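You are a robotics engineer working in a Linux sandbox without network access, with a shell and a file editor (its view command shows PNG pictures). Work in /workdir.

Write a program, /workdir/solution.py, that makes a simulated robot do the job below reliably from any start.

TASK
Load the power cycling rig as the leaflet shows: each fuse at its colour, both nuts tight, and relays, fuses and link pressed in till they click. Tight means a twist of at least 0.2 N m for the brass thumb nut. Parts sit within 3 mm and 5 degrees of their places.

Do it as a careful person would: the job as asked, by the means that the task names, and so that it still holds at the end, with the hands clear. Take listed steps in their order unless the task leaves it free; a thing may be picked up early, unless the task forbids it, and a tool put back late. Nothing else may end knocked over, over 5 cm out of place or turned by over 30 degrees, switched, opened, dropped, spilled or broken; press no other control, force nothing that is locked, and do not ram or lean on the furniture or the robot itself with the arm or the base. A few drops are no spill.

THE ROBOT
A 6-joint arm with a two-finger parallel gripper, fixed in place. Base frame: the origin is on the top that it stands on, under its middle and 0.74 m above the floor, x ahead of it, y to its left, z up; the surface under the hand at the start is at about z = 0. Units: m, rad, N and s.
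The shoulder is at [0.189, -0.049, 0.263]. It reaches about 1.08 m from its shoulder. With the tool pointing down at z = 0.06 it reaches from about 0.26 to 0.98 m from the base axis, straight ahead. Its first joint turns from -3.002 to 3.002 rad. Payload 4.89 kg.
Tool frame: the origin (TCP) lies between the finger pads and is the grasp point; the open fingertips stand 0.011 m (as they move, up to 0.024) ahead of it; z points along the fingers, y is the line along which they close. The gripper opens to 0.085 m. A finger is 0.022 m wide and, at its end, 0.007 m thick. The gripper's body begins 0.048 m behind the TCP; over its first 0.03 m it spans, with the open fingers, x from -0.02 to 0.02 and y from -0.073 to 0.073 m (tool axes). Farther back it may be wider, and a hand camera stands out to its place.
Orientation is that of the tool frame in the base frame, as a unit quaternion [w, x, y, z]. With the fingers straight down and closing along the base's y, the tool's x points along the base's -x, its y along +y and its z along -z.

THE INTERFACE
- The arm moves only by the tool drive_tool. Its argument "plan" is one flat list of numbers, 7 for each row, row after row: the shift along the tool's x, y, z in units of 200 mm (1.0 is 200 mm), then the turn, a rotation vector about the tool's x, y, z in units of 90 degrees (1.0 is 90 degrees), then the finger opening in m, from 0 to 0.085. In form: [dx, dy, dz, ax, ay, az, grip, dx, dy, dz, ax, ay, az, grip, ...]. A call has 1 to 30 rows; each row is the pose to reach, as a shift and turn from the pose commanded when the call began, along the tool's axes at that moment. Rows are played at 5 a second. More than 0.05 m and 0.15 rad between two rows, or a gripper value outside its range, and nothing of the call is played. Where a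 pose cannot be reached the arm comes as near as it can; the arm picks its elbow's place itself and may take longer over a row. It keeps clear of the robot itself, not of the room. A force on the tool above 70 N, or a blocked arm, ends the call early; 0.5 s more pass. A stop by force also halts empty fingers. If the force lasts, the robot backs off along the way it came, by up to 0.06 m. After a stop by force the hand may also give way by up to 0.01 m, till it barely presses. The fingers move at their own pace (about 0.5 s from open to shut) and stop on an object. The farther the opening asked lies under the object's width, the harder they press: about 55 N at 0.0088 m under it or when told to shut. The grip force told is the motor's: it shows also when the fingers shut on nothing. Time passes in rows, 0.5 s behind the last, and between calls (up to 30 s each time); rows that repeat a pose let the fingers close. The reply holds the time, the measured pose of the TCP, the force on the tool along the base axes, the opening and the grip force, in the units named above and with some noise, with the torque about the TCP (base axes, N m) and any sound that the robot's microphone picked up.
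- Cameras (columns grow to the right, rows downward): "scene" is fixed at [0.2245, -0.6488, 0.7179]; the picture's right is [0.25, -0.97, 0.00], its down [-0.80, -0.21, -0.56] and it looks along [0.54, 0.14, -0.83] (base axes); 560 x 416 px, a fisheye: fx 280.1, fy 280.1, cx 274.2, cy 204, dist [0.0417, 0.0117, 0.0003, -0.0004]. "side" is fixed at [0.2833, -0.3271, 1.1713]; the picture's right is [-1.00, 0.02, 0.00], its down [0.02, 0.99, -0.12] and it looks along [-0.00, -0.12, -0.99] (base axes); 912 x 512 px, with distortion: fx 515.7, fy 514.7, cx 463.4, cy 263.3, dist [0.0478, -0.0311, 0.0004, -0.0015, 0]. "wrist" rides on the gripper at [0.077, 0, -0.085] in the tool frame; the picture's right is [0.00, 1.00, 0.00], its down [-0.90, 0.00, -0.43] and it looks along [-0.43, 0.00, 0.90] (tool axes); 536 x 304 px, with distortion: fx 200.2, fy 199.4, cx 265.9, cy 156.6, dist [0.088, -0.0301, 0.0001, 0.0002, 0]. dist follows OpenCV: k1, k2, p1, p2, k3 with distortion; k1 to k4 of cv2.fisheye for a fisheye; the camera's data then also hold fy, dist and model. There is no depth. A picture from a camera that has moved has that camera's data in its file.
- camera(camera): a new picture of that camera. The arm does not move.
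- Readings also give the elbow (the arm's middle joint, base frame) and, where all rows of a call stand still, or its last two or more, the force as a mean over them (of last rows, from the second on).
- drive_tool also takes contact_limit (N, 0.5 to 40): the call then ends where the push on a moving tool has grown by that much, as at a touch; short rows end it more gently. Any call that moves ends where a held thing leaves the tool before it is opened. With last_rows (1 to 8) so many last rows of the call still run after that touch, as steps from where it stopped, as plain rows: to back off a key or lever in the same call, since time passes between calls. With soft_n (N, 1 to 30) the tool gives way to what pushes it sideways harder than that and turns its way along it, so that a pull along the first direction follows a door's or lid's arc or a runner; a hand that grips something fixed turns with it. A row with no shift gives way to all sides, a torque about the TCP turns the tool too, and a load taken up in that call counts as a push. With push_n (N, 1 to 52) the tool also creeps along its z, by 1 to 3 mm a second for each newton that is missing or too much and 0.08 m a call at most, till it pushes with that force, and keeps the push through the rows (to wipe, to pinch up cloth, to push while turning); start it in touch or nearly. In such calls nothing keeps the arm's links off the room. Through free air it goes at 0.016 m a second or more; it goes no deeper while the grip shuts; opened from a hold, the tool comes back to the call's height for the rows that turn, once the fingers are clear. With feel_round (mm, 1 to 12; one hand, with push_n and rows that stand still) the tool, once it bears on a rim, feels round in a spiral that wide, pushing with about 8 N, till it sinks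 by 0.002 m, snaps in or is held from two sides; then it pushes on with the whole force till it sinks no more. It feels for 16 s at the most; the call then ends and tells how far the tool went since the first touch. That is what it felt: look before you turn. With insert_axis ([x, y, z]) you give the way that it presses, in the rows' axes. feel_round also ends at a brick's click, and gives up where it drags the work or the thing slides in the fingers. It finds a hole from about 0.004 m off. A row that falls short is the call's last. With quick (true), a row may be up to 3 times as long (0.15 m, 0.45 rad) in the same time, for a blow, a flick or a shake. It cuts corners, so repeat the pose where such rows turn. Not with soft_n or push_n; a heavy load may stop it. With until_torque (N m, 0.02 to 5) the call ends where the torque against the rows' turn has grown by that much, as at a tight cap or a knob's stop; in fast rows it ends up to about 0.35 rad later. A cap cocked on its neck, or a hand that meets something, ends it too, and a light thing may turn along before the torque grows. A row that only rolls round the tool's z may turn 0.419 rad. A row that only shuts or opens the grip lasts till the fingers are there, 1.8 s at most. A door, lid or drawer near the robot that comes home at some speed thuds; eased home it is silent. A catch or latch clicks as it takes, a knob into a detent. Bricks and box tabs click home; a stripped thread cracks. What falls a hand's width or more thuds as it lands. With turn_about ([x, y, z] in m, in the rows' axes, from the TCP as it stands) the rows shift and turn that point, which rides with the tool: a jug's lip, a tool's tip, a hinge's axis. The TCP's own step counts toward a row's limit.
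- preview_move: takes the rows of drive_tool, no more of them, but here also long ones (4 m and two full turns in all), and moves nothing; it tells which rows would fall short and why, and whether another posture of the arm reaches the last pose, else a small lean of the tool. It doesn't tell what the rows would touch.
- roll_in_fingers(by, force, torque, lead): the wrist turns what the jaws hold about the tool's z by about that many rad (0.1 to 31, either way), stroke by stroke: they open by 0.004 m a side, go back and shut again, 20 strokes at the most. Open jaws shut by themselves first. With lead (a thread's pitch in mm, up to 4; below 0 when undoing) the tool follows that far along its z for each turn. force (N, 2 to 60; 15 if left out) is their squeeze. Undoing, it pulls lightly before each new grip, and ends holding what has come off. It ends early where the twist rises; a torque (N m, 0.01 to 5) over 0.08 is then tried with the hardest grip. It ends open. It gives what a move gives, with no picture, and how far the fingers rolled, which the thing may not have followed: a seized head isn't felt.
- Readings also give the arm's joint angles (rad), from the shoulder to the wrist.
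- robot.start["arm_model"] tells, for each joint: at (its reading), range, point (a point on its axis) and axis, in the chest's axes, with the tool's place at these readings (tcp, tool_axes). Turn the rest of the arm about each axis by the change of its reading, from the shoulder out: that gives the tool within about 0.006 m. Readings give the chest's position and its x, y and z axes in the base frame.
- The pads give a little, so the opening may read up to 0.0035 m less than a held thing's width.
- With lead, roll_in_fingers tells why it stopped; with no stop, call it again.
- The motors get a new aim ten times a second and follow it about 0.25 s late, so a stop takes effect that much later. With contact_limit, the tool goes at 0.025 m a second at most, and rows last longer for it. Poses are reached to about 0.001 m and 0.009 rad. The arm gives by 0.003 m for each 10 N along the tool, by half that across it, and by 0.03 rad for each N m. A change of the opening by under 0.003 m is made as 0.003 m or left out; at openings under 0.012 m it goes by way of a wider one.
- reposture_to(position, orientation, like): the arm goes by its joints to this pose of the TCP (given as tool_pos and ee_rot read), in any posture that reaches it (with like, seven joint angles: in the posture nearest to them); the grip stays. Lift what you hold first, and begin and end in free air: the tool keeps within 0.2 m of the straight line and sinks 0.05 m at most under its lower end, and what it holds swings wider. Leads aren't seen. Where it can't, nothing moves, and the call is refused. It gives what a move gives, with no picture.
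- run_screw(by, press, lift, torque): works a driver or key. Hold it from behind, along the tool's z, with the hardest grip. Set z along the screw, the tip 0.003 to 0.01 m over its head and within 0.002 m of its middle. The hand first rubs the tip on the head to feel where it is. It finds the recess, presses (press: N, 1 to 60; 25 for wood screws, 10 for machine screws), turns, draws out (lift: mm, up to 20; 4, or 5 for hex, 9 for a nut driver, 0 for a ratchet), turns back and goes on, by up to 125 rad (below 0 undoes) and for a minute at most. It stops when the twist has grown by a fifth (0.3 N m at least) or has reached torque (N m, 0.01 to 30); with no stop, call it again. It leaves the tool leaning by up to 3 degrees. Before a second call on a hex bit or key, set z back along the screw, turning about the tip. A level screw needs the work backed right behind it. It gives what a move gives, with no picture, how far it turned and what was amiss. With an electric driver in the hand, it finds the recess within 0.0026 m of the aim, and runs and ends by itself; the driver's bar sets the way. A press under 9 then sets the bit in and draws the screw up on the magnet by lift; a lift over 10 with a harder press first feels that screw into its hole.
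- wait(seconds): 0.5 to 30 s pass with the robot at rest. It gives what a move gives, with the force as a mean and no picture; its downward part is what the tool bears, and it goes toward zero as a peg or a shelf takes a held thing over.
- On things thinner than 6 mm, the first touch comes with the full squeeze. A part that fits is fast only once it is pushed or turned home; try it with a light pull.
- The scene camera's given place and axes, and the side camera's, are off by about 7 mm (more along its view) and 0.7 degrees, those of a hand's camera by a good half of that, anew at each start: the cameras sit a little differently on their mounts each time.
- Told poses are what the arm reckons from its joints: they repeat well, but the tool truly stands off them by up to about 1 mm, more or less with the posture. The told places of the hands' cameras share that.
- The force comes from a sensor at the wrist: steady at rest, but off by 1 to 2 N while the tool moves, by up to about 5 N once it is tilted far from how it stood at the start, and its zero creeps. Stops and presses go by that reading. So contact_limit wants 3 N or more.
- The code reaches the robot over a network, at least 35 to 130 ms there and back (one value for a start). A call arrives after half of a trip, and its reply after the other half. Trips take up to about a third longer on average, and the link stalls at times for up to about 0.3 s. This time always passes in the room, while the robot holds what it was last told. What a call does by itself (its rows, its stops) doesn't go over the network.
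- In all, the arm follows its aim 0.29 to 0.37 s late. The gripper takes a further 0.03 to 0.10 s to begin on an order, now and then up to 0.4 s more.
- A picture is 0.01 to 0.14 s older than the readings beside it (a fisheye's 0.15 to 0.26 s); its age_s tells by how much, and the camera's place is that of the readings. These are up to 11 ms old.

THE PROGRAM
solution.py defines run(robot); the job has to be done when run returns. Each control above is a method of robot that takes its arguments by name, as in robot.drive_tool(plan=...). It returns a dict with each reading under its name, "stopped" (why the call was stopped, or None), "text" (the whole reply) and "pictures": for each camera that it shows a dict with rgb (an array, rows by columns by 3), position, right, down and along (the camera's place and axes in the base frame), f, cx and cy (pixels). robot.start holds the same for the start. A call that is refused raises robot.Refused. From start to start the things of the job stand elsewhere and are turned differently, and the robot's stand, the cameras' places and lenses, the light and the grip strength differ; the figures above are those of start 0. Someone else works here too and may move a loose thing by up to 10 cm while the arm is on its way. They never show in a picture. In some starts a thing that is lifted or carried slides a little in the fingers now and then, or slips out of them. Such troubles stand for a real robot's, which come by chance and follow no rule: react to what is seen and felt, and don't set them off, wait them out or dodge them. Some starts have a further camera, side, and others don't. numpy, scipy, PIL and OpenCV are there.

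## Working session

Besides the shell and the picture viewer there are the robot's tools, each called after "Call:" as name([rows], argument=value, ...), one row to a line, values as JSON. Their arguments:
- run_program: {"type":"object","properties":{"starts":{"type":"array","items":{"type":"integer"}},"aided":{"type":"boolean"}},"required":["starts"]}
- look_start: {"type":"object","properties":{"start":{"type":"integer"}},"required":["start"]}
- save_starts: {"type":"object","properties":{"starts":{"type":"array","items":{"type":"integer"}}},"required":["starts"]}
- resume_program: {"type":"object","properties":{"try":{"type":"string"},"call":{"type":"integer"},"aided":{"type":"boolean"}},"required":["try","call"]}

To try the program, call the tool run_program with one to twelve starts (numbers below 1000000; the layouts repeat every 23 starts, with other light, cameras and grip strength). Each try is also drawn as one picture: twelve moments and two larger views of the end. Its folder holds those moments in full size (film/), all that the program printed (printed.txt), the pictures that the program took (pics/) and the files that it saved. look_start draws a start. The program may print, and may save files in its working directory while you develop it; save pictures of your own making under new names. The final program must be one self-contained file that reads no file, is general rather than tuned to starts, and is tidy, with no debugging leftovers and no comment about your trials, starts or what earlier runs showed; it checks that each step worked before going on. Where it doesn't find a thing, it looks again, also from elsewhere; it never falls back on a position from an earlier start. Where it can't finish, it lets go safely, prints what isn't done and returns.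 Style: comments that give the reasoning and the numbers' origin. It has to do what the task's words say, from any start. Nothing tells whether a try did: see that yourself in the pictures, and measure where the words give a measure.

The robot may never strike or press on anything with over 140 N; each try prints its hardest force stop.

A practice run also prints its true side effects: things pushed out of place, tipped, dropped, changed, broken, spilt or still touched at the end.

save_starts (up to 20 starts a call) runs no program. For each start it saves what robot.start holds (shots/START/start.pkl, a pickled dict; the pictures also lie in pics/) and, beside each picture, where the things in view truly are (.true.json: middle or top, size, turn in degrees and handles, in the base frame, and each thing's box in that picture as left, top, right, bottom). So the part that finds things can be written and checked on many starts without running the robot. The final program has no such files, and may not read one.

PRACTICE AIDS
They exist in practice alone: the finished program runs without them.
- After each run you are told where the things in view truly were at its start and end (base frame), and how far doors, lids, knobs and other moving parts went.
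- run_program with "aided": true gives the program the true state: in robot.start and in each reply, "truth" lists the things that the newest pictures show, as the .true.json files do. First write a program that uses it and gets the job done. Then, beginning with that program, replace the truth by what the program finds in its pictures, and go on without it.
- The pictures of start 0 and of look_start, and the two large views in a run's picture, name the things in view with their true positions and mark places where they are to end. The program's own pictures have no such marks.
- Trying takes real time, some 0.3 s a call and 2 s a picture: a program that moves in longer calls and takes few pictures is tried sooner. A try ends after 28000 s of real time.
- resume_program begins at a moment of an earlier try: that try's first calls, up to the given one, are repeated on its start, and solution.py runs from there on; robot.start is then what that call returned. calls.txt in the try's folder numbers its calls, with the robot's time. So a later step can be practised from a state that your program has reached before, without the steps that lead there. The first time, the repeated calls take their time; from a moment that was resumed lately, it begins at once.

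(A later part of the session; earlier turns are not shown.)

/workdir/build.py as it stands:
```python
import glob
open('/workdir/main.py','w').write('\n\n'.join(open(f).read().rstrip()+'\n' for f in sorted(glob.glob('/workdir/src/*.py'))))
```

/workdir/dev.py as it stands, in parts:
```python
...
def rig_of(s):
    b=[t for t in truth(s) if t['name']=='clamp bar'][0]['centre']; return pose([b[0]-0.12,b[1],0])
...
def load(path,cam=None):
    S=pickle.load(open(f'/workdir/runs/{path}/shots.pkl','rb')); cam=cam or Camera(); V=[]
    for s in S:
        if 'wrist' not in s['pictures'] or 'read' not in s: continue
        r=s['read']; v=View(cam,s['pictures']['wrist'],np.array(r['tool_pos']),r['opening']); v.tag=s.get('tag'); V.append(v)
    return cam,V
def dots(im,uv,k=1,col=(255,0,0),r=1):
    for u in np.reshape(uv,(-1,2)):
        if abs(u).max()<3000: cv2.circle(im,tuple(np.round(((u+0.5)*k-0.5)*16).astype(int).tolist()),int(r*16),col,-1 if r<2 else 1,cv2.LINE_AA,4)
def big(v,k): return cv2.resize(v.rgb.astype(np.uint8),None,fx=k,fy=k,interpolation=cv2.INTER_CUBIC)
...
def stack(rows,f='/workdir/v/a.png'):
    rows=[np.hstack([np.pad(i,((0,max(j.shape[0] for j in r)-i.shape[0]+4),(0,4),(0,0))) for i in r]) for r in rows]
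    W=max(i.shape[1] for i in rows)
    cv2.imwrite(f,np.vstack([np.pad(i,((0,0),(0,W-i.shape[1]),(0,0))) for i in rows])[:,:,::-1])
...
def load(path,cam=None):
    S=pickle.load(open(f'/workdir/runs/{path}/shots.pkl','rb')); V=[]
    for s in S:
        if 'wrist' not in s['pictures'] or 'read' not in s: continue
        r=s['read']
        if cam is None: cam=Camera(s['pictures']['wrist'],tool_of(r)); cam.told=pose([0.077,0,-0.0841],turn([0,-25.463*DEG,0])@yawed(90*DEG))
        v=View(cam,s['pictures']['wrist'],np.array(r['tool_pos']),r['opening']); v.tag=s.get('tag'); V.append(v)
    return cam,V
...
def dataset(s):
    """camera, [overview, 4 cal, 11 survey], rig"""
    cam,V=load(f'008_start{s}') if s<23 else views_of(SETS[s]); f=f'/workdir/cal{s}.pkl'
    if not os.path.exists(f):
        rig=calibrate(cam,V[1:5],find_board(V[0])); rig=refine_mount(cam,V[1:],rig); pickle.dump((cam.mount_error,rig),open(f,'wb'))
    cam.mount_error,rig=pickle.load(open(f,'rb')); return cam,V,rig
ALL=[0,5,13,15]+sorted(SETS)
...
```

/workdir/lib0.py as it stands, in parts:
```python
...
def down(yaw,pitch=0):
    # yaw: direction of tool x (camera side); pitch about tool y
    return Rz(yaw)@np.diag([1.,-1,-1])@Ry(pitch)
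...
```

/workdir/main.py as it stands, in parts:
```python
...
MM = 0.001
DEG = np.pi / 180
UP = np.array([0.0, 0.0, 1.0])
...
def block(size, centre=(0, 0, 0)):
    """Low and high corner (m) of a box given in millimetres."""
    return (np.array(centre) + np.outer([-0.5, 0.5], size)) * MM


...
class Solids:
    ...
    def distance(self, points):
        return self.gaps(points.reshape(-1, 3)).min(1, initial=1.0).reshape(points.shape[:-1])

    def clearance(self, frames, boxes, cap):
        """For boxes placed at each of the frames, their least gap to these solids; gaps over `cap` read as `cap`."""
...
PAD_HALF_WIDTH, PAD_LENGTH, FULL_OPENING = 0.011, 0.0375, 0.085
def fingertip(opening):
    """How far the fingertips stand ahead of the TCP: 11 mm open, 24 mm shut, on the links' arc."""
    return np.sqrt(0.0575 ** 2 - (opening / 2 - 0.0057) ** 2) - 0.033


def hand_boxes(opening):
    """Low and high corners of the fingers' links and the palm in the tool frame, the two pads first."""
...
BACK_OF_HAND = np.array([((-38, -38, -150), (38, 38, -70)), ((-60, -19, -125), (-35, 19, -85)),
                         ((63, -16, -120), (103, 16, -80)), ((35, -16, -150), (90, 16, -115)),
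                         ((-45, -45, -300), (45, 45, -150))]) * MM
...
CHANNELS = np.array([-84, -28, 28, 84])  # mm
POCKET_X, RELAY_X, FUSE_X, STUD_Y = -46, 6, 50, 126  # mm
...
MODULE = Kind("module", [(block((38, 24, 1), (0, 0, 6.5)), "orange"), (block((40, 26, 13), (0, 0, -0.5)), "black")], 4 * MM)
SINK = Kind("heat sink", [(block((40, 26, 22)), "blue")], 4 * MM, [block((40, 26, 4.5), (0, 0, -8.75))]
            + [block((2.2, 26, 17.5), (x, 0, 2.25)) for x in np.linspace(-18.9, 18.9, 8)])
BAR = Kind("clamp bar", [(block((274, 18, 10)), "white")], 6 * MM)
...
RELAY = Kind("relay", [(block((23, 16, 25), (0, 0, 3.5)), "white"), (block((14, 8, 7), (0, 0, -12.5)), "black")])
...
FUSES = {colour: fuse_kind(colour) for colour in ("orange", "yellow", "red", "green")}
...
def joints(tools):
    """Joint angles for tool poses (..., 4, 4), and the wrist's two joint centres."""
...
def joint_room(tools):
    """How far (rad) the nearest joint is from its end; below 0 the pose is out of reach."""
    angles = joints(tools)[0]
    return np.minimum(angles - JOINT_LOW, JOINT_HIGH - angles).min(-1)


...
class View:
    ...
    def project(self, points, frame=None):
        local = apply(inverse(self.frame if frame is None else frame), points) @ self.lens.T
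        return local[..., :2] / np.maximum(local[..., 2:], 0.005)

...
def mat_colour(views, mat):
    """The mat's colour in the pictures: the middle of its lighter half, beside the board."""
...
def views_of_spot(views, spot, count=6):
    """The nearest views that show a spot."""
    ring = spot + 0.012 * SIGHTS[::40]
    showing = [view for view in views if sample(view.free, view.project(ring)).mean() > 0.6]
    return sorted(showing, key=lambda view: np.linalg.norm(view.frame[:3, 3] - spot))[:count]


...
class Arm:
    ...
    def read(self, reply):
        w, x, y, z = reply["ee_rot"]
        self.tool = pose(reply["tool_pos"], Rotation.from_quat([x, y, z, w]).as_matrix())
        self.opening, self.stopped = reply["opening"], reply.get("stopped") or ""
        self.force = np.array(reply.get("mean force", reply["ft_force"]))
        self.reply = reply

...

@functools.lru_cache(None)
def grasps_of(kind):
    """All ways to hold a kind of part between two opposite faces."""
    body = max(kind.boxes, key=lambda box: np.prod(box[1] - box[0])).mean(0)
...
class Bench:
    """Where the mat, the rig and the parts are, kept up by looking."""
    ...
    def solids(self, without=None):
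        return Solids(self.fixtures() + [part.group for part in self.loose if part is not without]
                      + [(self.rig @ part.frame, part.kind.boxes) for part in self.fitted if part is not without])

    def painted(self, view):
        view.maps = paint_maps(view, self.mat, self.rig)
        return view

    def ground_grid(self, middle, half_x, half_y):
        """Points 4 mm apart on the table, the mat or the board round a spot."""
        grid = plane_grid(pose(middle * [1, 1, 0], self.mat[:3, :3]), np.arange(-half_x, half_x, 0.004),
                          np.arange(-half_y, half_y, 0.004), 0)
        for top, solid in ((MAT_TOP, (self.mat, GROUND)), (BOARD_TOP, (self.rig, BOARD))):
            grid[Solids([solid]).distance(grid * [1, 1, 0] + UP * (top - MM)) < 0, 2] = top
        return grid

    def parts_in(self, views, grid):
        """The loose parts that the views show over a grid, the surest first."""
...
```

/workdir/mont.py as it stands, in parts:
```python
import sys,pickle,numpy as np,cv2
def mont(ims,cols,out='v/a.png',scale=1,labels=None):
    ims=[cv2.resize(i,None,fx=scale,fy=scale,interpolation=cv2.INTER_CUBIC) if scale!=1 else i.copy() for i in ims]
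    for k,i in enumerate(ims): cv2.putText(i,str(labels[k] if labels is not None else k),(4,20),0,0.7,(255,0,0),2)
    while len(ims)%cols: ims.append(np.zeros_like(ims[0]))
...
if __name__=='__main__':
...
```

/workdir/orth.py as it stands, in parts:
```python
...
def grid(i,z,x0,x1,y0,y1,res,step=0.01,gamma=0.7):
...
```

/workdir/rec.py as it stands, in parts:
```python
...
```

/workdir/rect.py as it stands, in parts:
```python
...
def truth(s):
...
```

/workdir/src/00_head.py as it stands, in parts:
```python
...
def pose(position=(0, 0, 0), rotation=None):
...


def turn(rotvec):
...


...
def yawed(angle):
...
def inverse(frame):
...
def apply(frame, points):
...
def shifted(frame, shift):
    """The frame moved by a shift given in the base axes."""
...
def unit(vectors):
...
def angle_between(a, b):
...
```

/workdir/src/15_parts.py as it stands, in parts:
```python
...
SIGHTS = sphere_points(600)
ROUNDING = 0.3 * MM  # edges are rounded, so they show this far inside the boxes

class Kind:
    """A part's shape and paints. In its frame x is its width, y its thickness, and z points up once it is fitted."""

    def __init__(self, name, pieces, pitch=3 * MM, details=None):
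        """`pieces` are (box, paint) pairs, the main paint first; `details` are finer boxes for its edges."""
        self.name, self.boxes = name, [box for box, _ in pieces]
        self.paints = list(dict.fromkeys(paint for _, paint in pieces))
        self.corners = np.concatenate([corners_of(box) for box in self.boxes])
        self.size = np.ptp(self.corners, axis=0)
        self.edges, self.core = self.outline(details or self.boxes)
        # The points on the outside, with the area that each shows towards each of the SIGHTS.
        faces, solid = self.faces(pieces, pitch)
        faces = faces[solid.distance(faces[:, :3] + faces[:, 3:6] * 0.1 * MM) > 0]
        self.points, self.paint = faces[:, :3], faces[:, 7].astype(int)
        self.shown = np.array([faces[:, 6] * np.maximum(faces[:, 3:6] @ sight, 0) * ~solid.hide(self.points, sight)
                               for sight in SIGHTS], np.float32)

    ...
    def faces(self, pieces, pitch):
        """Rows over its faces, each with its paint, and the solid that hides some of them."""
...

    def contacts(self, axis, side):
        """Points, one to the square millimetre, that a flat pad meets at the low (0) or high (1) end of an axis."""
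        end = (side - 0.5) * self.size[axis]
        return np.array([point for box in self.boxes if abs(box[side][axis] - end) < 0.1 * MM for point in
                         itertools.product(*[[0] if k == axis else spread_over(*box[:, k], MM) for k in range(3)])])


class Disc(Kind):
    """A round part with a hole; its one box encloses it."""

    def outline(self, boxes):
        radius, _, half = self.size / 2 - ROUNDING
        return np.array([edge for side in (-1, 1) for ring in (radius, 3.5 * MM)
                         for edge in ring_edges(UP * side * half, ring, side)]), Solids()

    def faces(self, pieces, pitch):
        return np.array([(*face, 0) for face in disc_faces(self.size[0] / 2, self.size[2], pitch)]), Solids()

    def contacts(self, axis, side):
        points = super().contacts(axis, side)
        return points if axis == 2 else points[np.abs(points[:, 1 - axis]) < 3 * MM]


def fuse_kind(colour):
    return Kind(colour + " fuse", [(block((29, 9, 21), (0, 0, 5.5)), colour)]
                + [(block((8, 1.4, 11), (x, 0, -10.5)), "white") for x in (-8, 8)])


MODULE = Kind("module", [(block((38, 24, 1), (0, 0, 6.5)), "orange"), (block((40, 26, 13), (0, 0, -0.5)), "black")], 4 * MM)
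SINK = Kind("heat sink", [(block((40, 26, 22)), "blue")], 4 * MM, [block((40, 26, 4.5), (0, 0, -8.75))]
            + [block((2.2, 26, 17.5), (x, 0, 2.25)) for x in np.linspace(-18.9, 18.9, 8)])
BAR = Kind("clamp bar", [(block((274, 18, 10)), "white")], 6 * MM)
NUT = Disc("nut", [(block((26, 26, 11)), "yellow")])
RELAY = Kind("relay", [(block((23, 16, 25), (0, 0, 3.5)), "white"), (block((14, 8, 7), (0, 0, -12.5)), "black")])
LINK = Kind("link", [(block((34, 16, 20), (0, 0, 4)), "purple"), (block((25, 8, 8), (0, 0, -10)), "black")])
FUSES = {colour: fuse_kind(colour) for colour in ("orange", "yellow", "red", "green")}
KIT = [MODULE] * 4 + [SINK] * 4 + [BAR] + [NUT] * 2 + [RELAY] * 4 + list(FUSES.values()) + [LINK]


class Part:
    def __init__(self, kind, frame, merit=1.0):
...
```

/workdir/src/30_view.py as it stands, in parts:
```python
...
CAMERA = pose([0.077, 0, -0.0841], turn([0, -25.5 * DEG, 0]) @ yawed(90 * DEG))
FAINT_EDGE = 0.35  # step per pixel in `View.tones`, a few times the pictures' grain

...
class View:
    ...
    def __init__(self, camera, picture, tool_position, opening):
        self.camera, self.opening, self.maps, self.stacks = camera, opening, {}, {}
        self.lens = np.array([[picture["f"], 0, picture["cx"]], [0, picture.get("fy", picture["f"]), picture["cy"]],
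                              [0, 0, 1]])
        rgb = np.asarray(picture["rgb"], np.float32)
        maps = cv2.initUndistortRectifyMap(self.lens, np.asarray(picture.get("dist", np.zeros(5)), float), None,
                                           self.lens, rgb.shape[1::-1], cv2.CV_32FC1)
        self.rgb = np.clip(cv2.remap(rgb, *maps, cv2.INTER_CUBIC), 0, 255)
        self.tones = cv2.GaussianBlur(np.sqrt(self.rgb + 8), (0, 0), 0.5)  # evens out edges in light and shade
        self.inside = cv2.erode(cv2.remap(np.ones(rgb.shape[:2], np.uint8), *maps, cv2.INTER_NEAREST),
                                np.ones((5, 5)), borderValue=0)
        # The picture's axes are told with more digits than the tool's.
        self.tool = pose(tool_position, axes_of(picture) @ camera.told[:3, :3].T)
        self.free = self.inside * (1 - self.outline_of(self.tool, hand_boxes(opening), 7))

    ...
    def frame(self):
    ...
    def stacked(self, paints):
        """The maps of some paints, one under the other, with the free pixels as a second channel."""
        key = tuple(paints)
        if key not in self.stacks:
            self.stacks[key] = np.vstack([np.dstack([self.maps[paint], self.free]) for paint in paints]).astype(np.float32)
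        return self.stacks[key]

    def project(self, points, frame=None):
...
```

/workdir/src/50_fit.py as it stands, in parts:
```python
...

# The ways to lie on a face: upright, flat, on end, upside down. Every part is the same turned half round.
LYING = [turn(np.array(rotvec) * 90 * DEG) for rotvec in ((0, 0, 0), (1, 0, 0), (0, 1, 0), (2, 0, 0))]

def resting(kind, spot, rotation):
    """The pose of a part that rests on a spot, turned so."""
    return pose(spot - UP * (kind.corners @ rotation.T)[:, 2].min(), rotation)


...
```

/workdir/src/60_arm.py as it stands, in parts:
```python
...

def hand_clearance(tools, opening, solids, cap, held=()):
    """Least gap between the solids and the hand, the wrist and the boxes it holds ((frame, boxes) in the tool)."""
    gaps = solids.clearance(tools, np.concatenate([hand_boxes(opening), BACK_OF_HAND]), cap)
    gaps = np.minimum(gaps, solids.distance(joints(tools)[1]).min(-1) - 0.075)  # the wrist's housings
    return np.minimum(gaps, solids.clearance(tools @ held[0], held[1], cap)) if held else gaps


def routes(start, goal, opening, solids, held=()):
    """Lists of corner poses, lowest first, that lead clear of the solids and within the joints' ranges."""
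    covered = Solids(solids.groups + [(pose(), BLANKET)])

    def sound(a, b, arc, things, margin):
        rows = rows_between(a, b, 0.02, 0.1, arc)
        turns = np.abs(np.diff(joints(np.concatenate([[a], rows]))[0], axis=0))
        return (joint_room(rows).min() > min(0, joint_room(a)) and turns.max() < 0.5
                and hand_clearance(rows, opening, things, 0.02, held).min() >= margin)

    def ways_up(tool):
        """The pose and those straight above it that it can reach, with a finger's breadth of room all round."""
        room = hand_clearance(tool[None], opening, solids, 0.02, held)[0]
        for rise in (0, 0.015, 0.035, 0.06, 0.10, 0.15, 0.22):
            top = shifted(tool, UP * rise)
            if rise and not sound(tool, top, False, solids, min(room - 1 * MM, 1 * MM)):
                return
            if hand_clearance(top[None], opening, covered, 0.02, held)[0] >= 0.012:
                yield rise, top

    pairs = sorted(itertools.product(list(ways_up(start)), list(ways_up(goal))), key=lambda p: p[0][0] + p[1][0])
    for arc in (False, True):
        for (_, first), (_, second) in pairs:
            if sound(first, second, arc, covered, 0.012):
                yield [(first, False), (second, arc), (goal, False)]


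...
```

```bash
cd /workdir; cat geo.py | head -40; python3 - <<'E'
import re
p='src/30_view.py'; s=open(p).read()
s=s.replace('''self.camera, self.opening, self.maps, self.stacks = camera, opening, {}, {}''','''self.camera, self.opening, self.maps, self.stack = camera, opening, {}, (None, None)''')
s=s.replace('''        key = tuple(paints)
        if key not in self.stacks:
            self.stacks[key] = np.vstack([np.dstack([self.maps[paint], self.free]) for paint in paints]).astype(np.float32)
        return self.stacks[key]
''','''        if self.stack[0] != paints:
            layers = [np.dstack([self.maps[paint], self.free]) for paint in paints]
            self.stack = (paints, np.vstack(layers).astype(np.float32))
        return self.stack[1]
''')
open(p,'w').write(s)
E
cat > t17.py <<'E'
from dev import *
from geo import tpose
KN={'test module':MODULE,'heat sink':SINK,'clamp bar':BAR,'plug-in relay':RELAY,**{c+' fuse':k for c,k in FUSES.items()}}
def err(kind,f,t,dx):
    d=np.linalg.norm(f[:3,3]-dx-t['centre'])*1000; tilt=angle_between(f[:3,2],UP)/DEG
    if kind is BAR: tilt=min(tilt,180-tilt)
    return d,abs(tilt-t['tilt'])
class A: pass
def job(s):
    cam,V,rig=dataset(s); V=V[5:]; cam.white=mat_colour(V,rig); a=A(); b=Bench(a); b.mat=b.rig=rig; t0=time.time()
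    P=b.parts_in([b.painted(v) for v in V],b.ground_grid(apply(rig,[0.05,0,0]),0.22,0.48))
    pickle.dump((rig,[(p.kind.name,p.frame,p.merit) for p in P]),open(f'v/parts{s}.pkl','wb'))
    dx=rig[:3,3]-rig_of(s%23)[:3,3]-[0.0007,0,0]; out='%d n=%d %.0fs min %.2f'%(s,len(P),time.time()-t0,min(p.merit for p in P))
    for t in truth(s%23):
        kind=KN[t['name']]; c=[p for p in P if p.kind is kind]
        if not c: out+=' none '+kind.name; continue
        p=min(c,key=lambda p:err(kind,p.frame,t,dx)[0]); d,an=err(kind,p.frame,t,dx)
        if d>2.5 or an>8: out+=' | %s d%.1f a%.0f m%.2f'%(kind.name,d,an,p.merit)
    print(out,flush=True)
if __name__=='__main__':
    import multiprocessing as mp
    cv2.setNumThreads(1)
    with mp.Pool(2) as p: p.map(job,ALL,1)
E
python3 build.py; export OMP_NUM_THREADS=1 OPENBLAS_NUM_THREADS=1; time python3 t17.py
```

```text
"""dev: fit model dimensions"""
from dev import *
def fitdims(make,p0,items,free=None,prior=1.0,reaches=(4,3,2,2,1.5,1.5),blockers=Solids(),movable=True):
    # make(p)->(edges, boxes); items: list of [frame, views]
    names=list(p0); p=dict(p0); free=free or names
    for reach in reaches:
        E,B=make(p); own=Solids([(pose(),B)])
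        dE=[]
        for n in free:
            for h in (1e-4,-1e-4):
                q=dict(p); q[n]+=h; E2=make(q)[0]
                if len(E2)==len(E): break
            dE.append((E2[:,:3]-E[:,:3])/h)
        dE=np.stack(dE,1).reshape(len(E),-1); N=len(free); M=N+6*len(items)
        H=np.zeros((M,M)); g=np.zeros(M); al=[]
        for k,it in enumerate(items):
            for v in it[1]:
                import main
                X=np.hstack([E,dE]); keep={}
                def tracer(f,e,a):
                    if e=='return': keep['e']=f.f_locals['edges']
                    return tracer
                sys.setprofile(lambda f,e,a: keep.__setitem__('e',f.f_locals['edges']) if e=='return' and f.f_code.co_name=='edge_pulls' else None)
                d,w,J=edge_pulls(X,own,it[0],v,blockers,reach); sys.setprofile(None)
                if not len(d): continue
                Jp=np.einsum('nkj,nj->nk',keep['e'][:,12:].reshape(len(d),N,3),J[:,:3])
                A=np.zeros((len(d),M)); A[:,:N]=Jp; A[:,N+6*k:N+6*k+6]=J*movable
                w=w/(1+(d/(0.3*reach))**2)**2; H+=A.T@(A*w[:,None]); g+=A.T@(w*d); al.append(d[w>0.3])
        H+=np.diag([1/prior**2]*N+[1e4,1e4,1e4,10,10,10]*len(items))
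        x=np.linalg.solve(H,g)
        for n,dx in zip(free,x): p[n]+=dx
        for k,it in enumerate(items): it[0]=nudged(it[0],x[N+6*k:N+6*k+6])
    print({n:round(float(p[n]),2) for n in free},'rms',np.concatenate(al).std().round(2),len(np.concatenate(al)))
    return p
def bx(boxes,pitch=2*MM): return np.array([e for b in boxes for e in box_edges(b,pitch)]),boxes
def overlay(v,frame,E,B,k=4,size=60,blockers=Solids()):
    im=big(v,k); eye=apply(inverse(frame),v.frame[:3,3]); s=eye-E[:,:3]
    E=E[np.maximum((s*E[:,6:9]).sum(1),(s*E[:,9:12]).sum(1))>0]; E=E[~Solids([(pose(),B)]).hide(E[:,:3],eye)]
    dots(im,v.project(apply(frame,E[:,:3])),k,r=0.9)
    c=v.project(frame[:3,3])*k
0 n=20 23s min 0.85
5 n=20 32s min 0.79 | relay d2.5 a2 m0.79
13 n=20 25s min 0.87 | heat sink d4.5 a13 m0.90
15 n=20 29s min 0.75 | heat sink d2.5 a9 m0.94
23 n=20 29s min 0.82 | heat sink d3.3 a4 m0.86 | red fuse d2.9 a10 m0.82
24 n=20 24s min 0.87 | clamp bar d4.0 a1 m1.13
25 n=20 22s min 0.75
26 n=20 28s min 0.91 | heat sink d2.4 a171 m1.00
27 n=20 29s min 0.77
28 n=20 29s min 0.86 | module d3.4 a2 m0.96
29 n=20 26s min 0.85 | heat sink d1.0 a175 m1.03
30 n=20 27s min 0.84 | clamp bar d11.7 a10 m1.26
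31 n=20 29s min 0.84 | heat sink d1.6 a175 m0.87 | heat sink d2.7 a12 m0.84
32 n=20 27s min 0.88 | heat sink d2.9 a6 m0.91
33 n=20 27s min 0.80
34 n=20 28s min 0.65 | relay d7.0 a1 m0.77
37 n=20 33s min 0.83 | heat sink d10.0 a1 m0.91
35 n=20 46s min 0.70 | heat sink d2.6 a3 m0.90 | clamp bar d3.4 a90 m0.73
real	4m20.533s
user	8m29.972s
sys	0m1.699s
```

```bash
cd /workdir; cat > src/65_grasp.py <<'E'
# ---------------------------------------------------------------- choosing a grasp

# A way to hold a part: the tool's pose in the part's frame, the width held, how good that is (about 0 to 15),
# which of the WAYS it is, and the gap between each open finger and the part.
GRASP = np.dtype([("tool", float, (4, 4)), ("width", float), ("worth", float), ("way", int), ("play", float)])
# The hand's turns in a part's frame: closing along each axis, either way round, and coming from every 5 degrees.
WAYS = np.array([pose(rotation=np.roll(turn([0, angle, 0]) @ np.diag([sign, sign, 1]), axis - 1, 0))
                 for axis in range(3) for sign in (1, -1) for angle in np.arange(0, 360, 5) * DEG])
HOVER = 0.045  # the hand comes in from this far
TIGHT, ROOMY = 0.7 * MM, 3 * MM  # the least gap to anything else, about the arm's accuracy, and one that is ample
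TAKING, RELEASING = (6 * MM, 4 * MM, 2.2 * MM), (2.5 * MM,)  # the gaps that the open fingers may have


def pad_cover(points, across, along):
    """Middle, spread and area of the points (x, z) that a pad covers, with its end's middle at each place of a grid."""
    # The pad's outer millimetre doesn't count, since the hand may be that far off.
    beside = np.abs(points[:, 0] - across[:, None]) < PAD_HALF_WIDTH - MM
    behind = np.abs(points[:, 1] - along[:, None] + PAD_LENGTH / 2) < PAD_LENGTH / 2 - MM
    count, *sums = (((beside * weights) @ behind.T).ravel() for weights in (1.0, *points.T, np.sum(points ** 2, 1)))
    x, z, squares = np.array(sums) / np.maximum(count, 1)
    return np.column_stack([x, z]), np.sqrt(np.maximum(squares - x * x - z * z, 0)), count


@functools.lru_cache(500)
def grasps_of(kind, way):
    """The places where the pads hold a kind of part firmly, with the hand turned one of the WAYS."""
    rotation, axis = WAYS[way][:3, :3], np.abs(WAYS[way][:3, 1]).argmax()
    if kind.size[axis] > FULL_OPENING:
        return np.zeros(0, GRASP)
    plane = rotation[:, [0, 2]]
    body = max(kind.boxes, key=lambda box: np.prod(box[1] - box[0])).mean(0) @ plane
    reach = min(kind.size.max() // 0.004 * 2, 40)
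    across, along = body[0] + np.arange(-reach, reach + 1, 2) * MM, body[1] + np.arange(-12, 25) * MM
    places = np.array(list(itertools.product(across, along)))
    middles, spreads, counts = zip(*[pad_cover(kind.contacts(axis, side) @ plane, across, along) for side in (0, 1)])
    # A wide patch bears most twist. It should lie in the pad's middle and the part's, and face its fellow.
    worth = (np.minimum(*spreads) / MM + 0.25 * np.sqrt(np.maximum(*counts)) - 2 * (axis == 2)
             - 0.10 * np.linalg.norm(middles[0] - places + [0, 8 * MM], axis=1) / MM
             - 0.12 * np.linalg.norm(middles[0] - body, axis=1) / MM
             - 0.50 * np.linalg.norm(middles[0] - middles[1], axis=1) / MM)
    firm = (worth > 1) & (np.minimum(*counts) > 4)
    grasps = np.zeros(firm.sum(), GRASP)
    grasps["tool"], grasps["width"], grasps["worth"], grasps["way"] = WAYS[way], kind.size[axis], worth[firm], way
    grasps["tool"][:, :3, 3] = (places[firm] - [0, fingertip(kind.size[axis])]) @ plane.T
    return grasps


def grasps_for(kind, wanted):
    return np.concatenate([np.zeros(0, GRASP)] + [grasps_of(kind, way) for way in np.flatnonzero(wanted)])


def lean_of(tools):
    return angle_between(tools[..., :3, 2], -UP)


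def backed_off(tools, distance=HOVER):
    """The hand drawn back from a part: upwards, as far as that slides the pads along its faces."""
    out, closing = tools.copy(), tools[..., :3, 1]
    out[..., :3, 3] += distance * unit(UP - closing * closing[..., 2:])
    return out


def rated(grasps, frame, solids, plays):
    """The grasps that the hand can take on a part at `frame`, with the room there added to their worth."""
    tools = frame @ grasps["tool"]
    reach = np.minimum(joint_room(tools), joint_room(backed_off(tools)))
    grasps = grasps.copy()
    # Near a joint's end, or leaning far, the arm is less sure to go where it is told.
    grasps["worth"] += 8 * np.minimum(reach, 0.3) - (lean_of(tools) / (40 * DEG)) ** 2
    kept, near = [grasps[:0]], solids.near(frame[:3, 3], 0.15)
    for width in np.unique(grasps["width"]):
        some = grasps[(grasps["width"] == width) & (reach > 0.03)]
        some = some[near.clearance(frame @ some["tool"], hand_boxes(width)[:2], ROOMY) > TIGHT]
        tools = frame @ some["tool"]
        # The fingertips are deepest when shut; open, the play is of use only as far as there is room outside too.
        rooms = np.array([np.minimum(near.clearance(tools, hand_boxes(width + 2 * play), ROOMY), 0.6 * play)
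                          for play in plays]).reshape(len(plays), -1)
        room = np.minimum(rooms.max(0), near.clearance(tools, hand_boxes(width)[:2], ROOMY))
        room = np.minimum(room, back_clearance(tools, solids.near(frame[:3, 3], 0.4), 3 * ROOMY) / 3)
        some["play"] = np.take(plays, rooms.argmax(0))
        some["worth"] += 3 * np.sqrt(np.maximum(room, 0) / MM)
        kept.append(some[room > TIGHT])
    return np.concatenate(kept)


def best_per_way(grasps, count=1):
    """The best few grasps for each turn of the hand."""
    grasps = grasps[np.lexsort([-grasps["worth"], grasps["way"]])]
    return grasps[np.arange(len(grasps)) - np.searchsorted(grasps["way"], grasps["way"]) < count]


# A part is taken at `start` and let go at `goal`; `place` is None if that is only a spot on the mat.
Move = collections.namedtuple("Move", "start grasp goal place")
STEEPEST_TAKE = 55 * DEG


def fitting_moves(part, place, rig, solids):
    """The moves that take a part straight to its place, best first."""
    kind, moves = part.kind, []
    for start, goal in itertools.product(part.frame @ kind.spins, rig @ place.frame @ kind.twins):
        there = goal @ WAYS
        # The fingers close level and the camera isn't underneath, so that it sees the part over its place.
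        grasps = grasps_for(kind, (lean_of(start @ WAYS) < STEEPEST_TAKE) & (lean_of(there) < place.steepest)
                            & (np.abs(there[:, 2, 1]) < 0.1) & (there[:, 2, 0] > -0.12))
        in_tool = np.einsum("nji,ncj->nci", grasps["tool"][:, :3, :3], kind.corners - grasps["tool"][:, None, :3, 3])
        in_sight = np.max((in_tool - CAMERA[:3, 3]) @ [1, 0, -np.tan(SIGHT_AHEAD)], 1, initial=-1) < 0
        grasps = rated(rated(grasps[in_sight], goal, solids, RELEASING), start, solids, TAKING)
        moves += [Move(start, grasp, goal, place) for grasp in best_per_way(grasps)]
    return sorted(moves, key=lambda move: -move.grasp["worth"])


def putting_moves(kind, start, grasps, spot, solids):
    """For each way that a part can rest at a spot on the mat, the best move that puts it there; best first."""
    moves = []
    for lying, yaw in itertools.product(kind.rests, np.arange(0, 360, 30) * DEG):
        goal = resting(kind, spot, yawed(yaw) @ lying)
        fit = rated(grasps[lean_of(goal @ grasps["tool"]) < 60 * DEG], goal, solids, RELEASING)
        if len(fit) and solids.clearance(shifted(goal, UP * 0.004)[None], kind.boxes, 0.004)[0] > 0.003:
            grasp = fit[fit["worth"].argmax()]
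            grasp["play"] = grasps["play"][np.all(grasps["tool"] == grasp["tool"], (1, 2))][0]
            moves.append(Move(start, grasp, goal, None))
    return sorted(moves, key=lambda move: -move.grasp["worth"])


def free_grasps(part, solids):
    """The better grasps of all that take a part up from where it lies."""
    grasps = grasps_for(part.kind, lean_of(part.frame @ WAYS) < STEEPEST_TAKE)
    return best_per_way(rated(grasps, part.frame, solids, TAKING), 12)
E
python3 - <<'E'
p='/workdir/src/60_arm.py'; s=open(p).read()
a=s.index('def hand_clearance'); b=s.index('def routes')
s=s[:a]+'''def back_clearance(tools, solids, cap):
    """Least gap between the solids and the back of the hand or the wrist's housings."""
    return np.minimum(solids.clearance(tools, BACK_OF_HAND, cap), solids.distance(joints(tools)[1]).min(-1) - 0.075)


def hand_clearance(tools, opening, solids, cap, held=()):
    """Least gap between the solids and the hand, the wrist and the boxes it holds ((frame, boxes) in the tool)."""
    gaps = np.minimum(solids.clearance(tools, hand_boxes(opening), cap), back_clearance(tools, solids, cap))
    return np.minimum(gaps, solids.clearance(tools @ held[0], held[1], cap)) if held else gaps


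'''+s[b:]
open(p,'w').write(s)
p='/workdir/src/30_view.py'; s=open(p).read()
s=s.replace('''FAINT_EDGE =''','''SIGHT_AHEAD = 9 * DEG  # the picture's upper edge looks 12 degrees outwards from the tool's z; this leaves a margin
FAINT_EDGE =''')
open(p,'w').write(s)
p='/workdir/src/15_parts.py'; s=open(p).read()
s=s.replace('''    def __init__(self, name, pieces, pitch=3 * MM, details=None):
        """`pieces` are (box, paint) pairs, the main paint first; `details` are finer boxes for its edges."""
        self.name, self.boxes = name, [box for box, _ in pieces]
''','''    spins = np.array([pose()])  # frames that give other grasps on the same shape

    def __init__(self, name, pieces, rests, pitch=3 * MM, details=None):
        """`pieces` are (box, paint) pairs, the main paint first; `rests` are the ways it may be put down.

        `details` are finer boxes for its edges."""
        self.name, self.boxes, self.rests = name, [box for box, _ in pieces], rests
        # The turns that leave it as it was: half round, and upside down too if it is all of a piece.
        flips = [UPRIGHT, UPSIDE_DOWN] if len(pieces) == 1 and not details else [UPRIGHT]
        self.twins = np.array([pose(rotation=yawed(yaw) @ flip) for yaw in (0, np.pi) for flip in flips])
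''')
s=s.replace('''    def contacts(self, axis, side):
        """Points, one''','''    @functools.lru_cache(None)
    def contacts(self, axis, side):
        """Points, one''')
s=s.replace('''    """A round part with a hole; its one box encloses it."""
''','''    """A round part with a hole; its one box encloses it."""

    spins = np.array([pose(rotation=yawed(yaw * DEG)) for yaw in (0, 30, 60)])
''')
s=s.replace('''ROUNDING = 0.3''','''# The ways to lie on a face. Every part is the same turned half round, so four of the six are enough.
LYING = UPRIGHT, FLAT, ON_END, UPSIDE_DOWN = [turn(np.array(rotvec) * 90 * DEG)
                                              for rotvec in ((0, 0, 0), (1, 0, 0), (0, 1, 0), (2, 0, 0))]
ROUNDING = 0.3''')
a=s.index('def fuse_kind'); b=s.index('FUSES =')
s=s[:a]+'''def fuse_kind(colour):
    return Kind(colour + " fuse", [(block((29, 9, 21), (0, 0, 5.5)), colour)]
                + [(block((8, 1.4, 11), (x, 0, -10.5)), "white") for x in (-8, 8)], [FLAT])


MODULE = Kind("module", [(block((38, 24, 1), (0, 0, 6.5)), "orange"), (block((40, 26, 13), (0, 0, -0.5)), "black")],
              [UPRIGHT, FLAT, ON_END], 4 * MM)
SINK = Kind("heat sink", [(block((40, 26, 22)), "blue")], [UPRIGHT, FLAT, ON_END], 4 * MM,
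            [block((40, 26, 4.5), (0, 0, -8.75))]
            + [block((2.2, 26, 17.5), (x, 0, 2.25)) for x in np.linspace(-18.9, 18.9, 8)])
BAR = Kind("clamp bar", [(block((274, 18, 10)), "white")], [UPRIGHT], 6 * MM)
NUT = Disc("nut", [(block((26, 26, 11)), "yellow")], [UPRIGHT])
RELAY = Kind("relay", [(block((23, 16, 25), (0, 0, 3.5)), "white"), (block((14, 8, 7), (0, 0, -12.5)), "black")],
             [FLAT, ON_END])
LINK = Kind("link", [(block((34, 16, 20), (0, 0, 4)), "purple"), (block((25, 8, 8), (0, 0, -10)), "black")],
            [FLAT, ON_END])
'''+s[b:]
s+='''

# Where a part goes in the rig's frame, how far it sinks from the rim to its seat, the push (N) that seats it,
# and how far the hand may lean there. Plugs mostly lie flat, so the hand leans both to take and to fit them.
Place = collections.namedtuple("Place", "name kind frame depth push steepest")
CLICKING = 48  # N; push fits take up to 45


def leaflet_steps(colours):
    """The leaflet's steps in their order, each a list of places; `colours` are those of the channels' dots."""
    def place(name, kind, position, depth, push, steepest, yaw=90):
        return Place(name, kind, pose(np.array(position) * MM, yawed(yaw * DEG)), depth * MM, push, steepest * DEG)

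    channels = [(f"channel {k + 1}'s ", y, FUSES[colours[k]]) for k, y in enumerate(CHANNELS)]
    return [[place(name + "module", MODULE, (POCKET_X, y, 42.6), 19, 15, 16) for name, y, _ in channels],
            [place(name + "heat sink", SINK, (POCKET_X, y, 60.6), 5, 15, 16) for name, y, _ in channels],
            [place("the clamp bar", BAR, (POCKET_X, 0, 76.6), 21, 15, 26)],
            [place(f"nut {k + 1}", NUT, (POCKET_X, y, 93.0), 5, 10, 1) for k, y in enumerate((-STUD_Y, STUD_Y))],
            [place(name + "relay", RELAY, (RELAY_X, y, 49.6), 6, CLICKING, 66) for name, y, _ in channels],
            [place(name + fuse.name, fuse, (FUSE_X, y, 49.6), 10, CLICKING, 66) for name, y, fuse in channels],
            [place("the link", LINK, (30, 124, 47.6), 6, CLICKING, 66, yaw=0)]]
'''
open(p,'w').write(s)
p='/workdir/src/50_fit.py'; s=open(p).read()
a=s.index('# The ways to lie on a face'); b=s.index('def resting')
s=s[:a]+s[b:]
open(p,'w').write(s)
E
python3 build.py
cat > t18.py <<'E'
from dev import *
K={k.name:k for k in KIT}
class A: pass
def job(s):
    rig,P=pickle.load(open(f'v/parts{s}.pkl','rb')); b=Bench(A()); b.mat=b.rig=rig; b.loose=[Part(K[n],f,m) for n,f,m in P]
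    out='%d:'%s; t0=time.time()
    for step in leaflet_steps(['orange','yellow','red','green']):
        todo=list(step); out+=' |'
        while todo:
            opts=[]
            for p in b.loose:
                pl=next((x for x in todo if x.kind is p.kind),None)
                if pl: 
                    m=fitting_moves(p,pl,rig,b.solids(p)); opts.append((m[0].grasp['worth'] if m else -9,p,pl,m))
                    if m and m[0].grasp['worth']>15: break
            w,p,pl,m=max(opts,key=lambda o:o[0])
            if m: out+=' %.0f(%.0f/%.0f)'%(w,lean_of(m[0].start@m[0].grasp['tool'])/DEG,lean_of(m[0].goal@m[0].grasp['tool'])/DEG)
            else:
                g=free_grasps(p,b.solids(p)); out+=' R%s[%.0f r%.2f t%.0f]'%(p.kind.name[:3],g['worth'].max() if len(g) else -1,np.hypot(*p.frame[:2,3]),angle_between(p.frame[:3,2],UP)/DEG)
            todo=[x for x in todo if x is not pl]; b.loose.remove(p); b.fitted.append(Part(p.kind,pl.frame))
    print(out,'%.0fs'%(time.time()-t0),flush=True)
if __name__=='__main__':
    import multiprocessing as mp
    cv2.setNumThreads(1)
    with mp.Pool(2) as p: p.map(job,[int(a) for a in sys.argv[1:]] or ALL,1)
E
export OMP_NUM_THREADS=1 OPENBLAS_NUM_THREADS=1; time python3 t18.py 0 5 13 15
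```

```text
0: | 22(0/0) 22(9/5) 22(1/0) 22(2/0) | 25(21/5) 25(26/5) 25(1/0) 25(2/0) | 17(10/10) | 18(2/0) 18(0/0) | 17(25/65) 16(30/60) Rrel[15 r0.31 t91] Rrel[16 r0.33 t90] | 21(35/15) 12(31/60) 12(47/55) Rora[11 r0.39 t89] | 25(2/0) 19s
5: | 18(16/15) 22(3/0) 22(8/5) Rmod[-1 r1.07 t17] | 25(1/0) 25(0/0) 25(2/0) Rhea[21 r1.02 t18] | 17(10/10) | 18(1/0) 16(16/0) | 19(30/60) 18(25/65) 26(5/5) 18(25/65) | 13(25/65) 12(27/65) 11(46/60) Ryel[11 r0.63 t91] | 11(29/60) 23s
13: | 21(8/5) 22(3/0) 22(1/0) 22(1/0) | 25(3/0) 26(1/0) 26(1/0) 23(9/10) | 17(10/10) | 18(1/0) 18(1/0) | 17(24/65) 15(27/65) 11(50/40) 10(26/65) | 14(26/60) 13(25/65) 13(35/55) Rred[15 r0.59 t125] | 20(21/55) 13s
15: | 22(11/5) 22(1/0) 21(2/0) 22(6/5) | 25(2/0) 24(5/10) 25(2/0) 26(1/0) | 17(10/10) | 18(0/0) 17(47/0) | Rrel[17 r0.38 t90] Rrel[17 r0.37 t89] Rrel[15 r0.33 t91] Rrel[10 r0.25 t89] | 25(5/5) 12(47/55) 10(25/65) Rgre[12 r0.46 t90] | 25(1/0) 17s
real	0m42.220s
user	1m7.648s
sys	0m4.081s
```

```bash
cd /workdir; export OMP_NUM_THREADS=1 OPENBLAS_NUM_THREADS=1; time python3 t18.py 24 25 26 27 28 29 30 31 32 33 34 35 37 | sed -E 's/\([0-9]+\/[0-9]+\)//g'; cat > t19.py <<'E'
from dev import *
K={k.name:k for k in KIT}
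rig,P=pickle.load(open(f'v/parts5.pkl','rb'))
for n,f,m in P:
    if np.hypot(*f[:2,3])>1.0:
        print(n,f,apply(inverse(rig),f[:3,3]))
        T=f@WAYS; T[:,:3,3]-=0.012*T[:,:3,2]; l=lean_of(T)/DEG; r=joint_room(T)
        print([(k//144,round(l[k]),round(r[k],2),round(T[k,2,0],1)) for k in range(len(T)) if l[k]<75 and r[k]>-0.15])
E
python3 t19.py; python3 - <<'E'
import sys; sys.path.insert(0,'/workdir')
from dev import *
for s in range(23):
    for t in truth(s):
        r=np.hypot(t['centre'][0]-0.06,t['centre'][1])
        if r>0.95 or r<0.24: print(s,t['name'],round(r,3),t['tilt'],end='; ')
print(pickle.load(open('shots/0/start.pkl','rb'))['arm_model'])
E
```

```text
24: | 22 22 22 Rmod[14 r1.00 t15] | 26 23 Rhea[18 r1.01 t2] Rhea[18 r1.02 t3] | 17 | 19 18 | 19 17 11 11 | 13 12 10 9 | 16 14s
25: | 22 22 21 22 | 26 23 25 25 | 17 | 18 16 | 16 26 Rrel[15 r0.34 t90] Rrel[15 r0.30 t89] | 25 25 13 10 | 16 19s
26: | 21 22 21 22 | 25 25 25 Rhea[19 r0.92 t171] | 17 | 18 18 | 17 16 17 11 | 25 13 13 Rgre[12 r0.55 t90] | 25 14s
27: | 22 22 22 22 | 25 25 25 26 | 17 | 18 16 | 19 16 Rrel[17 r0.38 t89] Rrel[17 r0.39 t90] | 25 10 Ryel[-1 r0.46 t91] Rgre[15 r0.51 t90] | 25 17s
28: | 18 22 22 Rmod[-1 r1.07 t15] | 25 25 25 Rhea[21 r1.02 t21] | 17 | 18 16 | 18 19 17 26 | 13 12 11 Ryel[11 r0.63 t91] | 11 14s
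29: | 22 20 22 Rmod[14 r1.03 t17] | 24 25 25 Rhea[19 r0.95 t175] | 17 | 18 18 | 17 17 16 10 | 25 25 12 Ryel[10 r0.56 t91] | Rlin[17 r0.73 t87] 15s
30: | 22 22 19 22 | 25 26 25 25 | 13 | 18 17 | 17 16 26 Rrel[17 r0.39 t91] | 25 25 12 Ryel[12 r0.47 t90] | Rlin[16 r0.59 t92] 21s
31: | 22 22 23 22 | 26 25 25 Rhea[20 r0.67 t175] | 17 | 19 19 | 18 17 26 Rrel[14 r0.33 t90] | 25 13 11 Ryel[11 r0.51 t92] | 16 16s
32: | 23 22 23 22 | 25 26 24 25 | 17 | 17 17 | 17 18 10 Rrel[17 r0.38 t90] | 25 25 13 12 | 25 16s
33: | 22 22 22 Rmod[16 r1.01 t16] | 25 25 25 25 | 16 | 18 18 | 17 18 26 Rrel[15 r0.29 t90] | 25 13 Rora[8 r0.40 t90] Rred[13 r0.35 t102] | Rlin[14 r0.62 t86] 15s
34: | 22 22 22 22 | 25 25 25 26 | 17 | 18 18 | 18 18 Rrel[16 r0.44 t91] Rrel[12 r0.46 t89] | 13 12 11 10 | 25 16s
35: | 20 22 22 22 | 26 25 25 25 | Rcla[18 r0.61 t90] | 18 18 | 19 19 26 Rrel[17 r0.41 t90] | 25 13 12 Rred[12 r0.44 t89] | 16 16s
37: | 19 16 22 21 | 25 26 Rhea[18 r1.02 t1] Rhea[15 r0.98 t1] | 17 | 18 18 | 19 26 26 10 | 16 16 13 Rora[11 r0.54 t91] | 10 18s
module [[-0.9292 -0.2347  0.2856  0.5491]
 [ 0.2276 -0.972  -0.058  -0.9186]
 [ 0.2913  0.0111  0.9566  0.0127]
 [ 0.      0.      0.      1.    ]] [ 0.2037 -0.3786  0.0125]
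[]
heat sink [[ 0.1175 -0.9928 -0.0211  0.4262]
 [ 0.9441  0.1183 -0.3078 -0.9264]
 [ 0.3081  0.0163  0.9512  0.0171]
 [ 0.      0.      0.      1.    ]] [ 0.0809 -0.3864  0.017 ]
[(1, 22, np.float64(0.0), np.float64(0.4)), (1, 27, np.float64(0.21), np.float64(0.5)), (1, 32, np.float64(0.26), np.float64(0.5)), (1, 37, np.float64(0.25), np.float64(0.6)), (1, 42, np.float64(0.23), np.float64(0.7)), (1, 47, np.float64(0.21), np.float64(0.7)), (1, 52, np.float64(0.19), np.float64(0.8)), (1, 57, np.float64(0.16), np.float64(0.8)), (1, 62, np.float64(0.12), np.float64(0.9)), (1, 67, np.float64(0.09), np.float64(0.9)), (1, 72, np.float64(0.05), np.float64(1.0)), (1, 22, np.float64(0.0), np.float64(-0.4)), (1, 27, np.float64(0.21), np.float64(-0.5)), (1, 32, np.float64(0.33), np.float64(-0.5)), (1, 37, np.float64(0.41), np.float64(-0.6)), (1, 42, np.float64(0.46), np.float64(-0.7)), (1, 47, np.float64(0.49), np.float64(-0.7)), (1, 52, np.float64(0.5), np.float64(-0.8)), (1, 57, np.float64(0.46), np.float64(-0.8)), (1, 62, np.float64(0.41), np.float64(-0.9)), (1, 67, np.float64(0.35), np.float64(-0.9)), (1, 72, np.float64(0.28), np.float64(-1.0)), (2, 73, np.float64(-0.13), np.float64(-0.1)), (2, 72, np.float64(0.17), np.float64(-0.0)), (2, 72, np.float64(0.28), np.float64(-0.0)), (2, 72, np.float64(0.32), np.float64(0.0)), (2, 72, np.float64(0.35), np.float64(0.0)), (2, 72, np.float64(0.36), np.float64(0.1)), (2, 73, np.float64(0.37), np.float64(0.1)), (2, 73, np.float64(0.37), np.float64(0.1)), (2, 74, np.float64(0.37), np.float64(0.1)), (2, 75, np.float64(0.35), np.float64(0.2)), (2, 73, np.float64(-0.13), np.float64(0.1)), (2, 72, np.float64(0.17), np.float64(0.0)), (2, 72, np.float64(0.28), np.float64(0.0)), (2, 72, np.float64(0.32), np.float64(-0.0)), (2, 72, np.float64(0.35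), np.float64(-0.0)), (2, 72, np.float64(0.36), np.float64(-0.1)), (2, 73, np.float64(0.37), np.float64(-0.1)), (2, 73, np.float64(0.37), np.float64(-0.1)), (2, 74, np.float64(0.37), np.float64(-0.1)), (2, 75, np.float64(0.35), np.float64(-0.2))]
1 test module 0.976 15; 1 heat sink 0.982 0; 1 heat sink 0.993 0; 5 test module 0.957 0; 5 test module 1.04 17; 5 heat sink 0.996 20; 6 test module 1.008 20; 7 plug-in relay 0.208 90; 10 test module 0.992 18; 14 heat sink 0.997 0; 14 test module 0.972 0; 14 heat sink 0.957 0; 15 plug-in relay 0.193 90; 19 heat sink 0.967 16; 19 test module 0.955 22; 19 test module 1.01 19; 20 test module 0.98 0; 21 test module 1.016 17; 22 test module 0.977 16; {'at': [-1.93487, 0.72972, 0.0, 0.93672, 1.66661, 1.5708, -1.93435], 'range': [[-2.96706, 2.96706], [-1.65806, 1.95477], [0.0, 0.0], [0.03491, 2.86234], [-1.15192, 4.76475], [-2.96706, 2.96706], [-3.05433, 3.05433]], 'point': [[0.06, 0.0, 0.0], [0.189, -0.0491, 0.0], [0.189, -0.0491, 0.0], [-0.0343, -0.2673, 0.3168], [-0.1733, -0.6319, 0.2794], [-0.0546, -0.6771, 0.2794], [-0.0902, -0.7706, 0.1794]], 'axis': [[0.0, 0.0, 1.0], [0.9345, -0.356, 0.0], [0.0, 0.0, 0.0], [0.9345, -0.356, 0.0], [-0.9345, 0.356, 0.0], [0.356, 0.9345, -0.0001], [-0.0001, -0.0001, -1.0]], 'slides': [False, False, False, False, False, False, False], 'tcp': [-0.0902, -0.7706, 0.0373], 'tool_axes': [[-1.0, 0.0004, 0.0001], [0.0004, 1.0, -0.0001], [-0.0001, -0.0001, -1.0]]}
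real	1m54.428s
user	3m14.401s
sys	0m13.897s
```

```bash
cd /workdir
cat > t19.py <<'E'
from dev import *
from geo import overlay
K={k.name:k for k in KIT}
s=27
rig,P=pickle.load(open(f'v/parts{s}.pkl','rb')); cam,V,_=dataset(s)
for n,f,m in P:
    if n=='yellow fuse':
        print(inverse(rig)@f); vs=views_of_spot(V[5:],f[:3,3],4); ims=[]
        for v in vs:
            c=v.project(f[:3,3]).round().astype(int); im=big(v,5); dots(im,v.project(apply(f,K[n].edges[:,:3])),5,r=0.6,col=(0,0,255)); ims.append(im[max(0,(c[1]-35)*5):(c[1]+35)*5,max(0,(c[0]-35)*5):(c[0]+35)*5])
        stack([ims])
E
python3 t19.py
```

```text
[[ 0.8875  0.0168  0.4606  0.122 ]
 [ 0.4608 -0.0105 -0.8875  0.198 ]
 [-0.0101  0.9998 -0.0171  0.0124]
 [ 0.      0.      0.      1.    ]]
```

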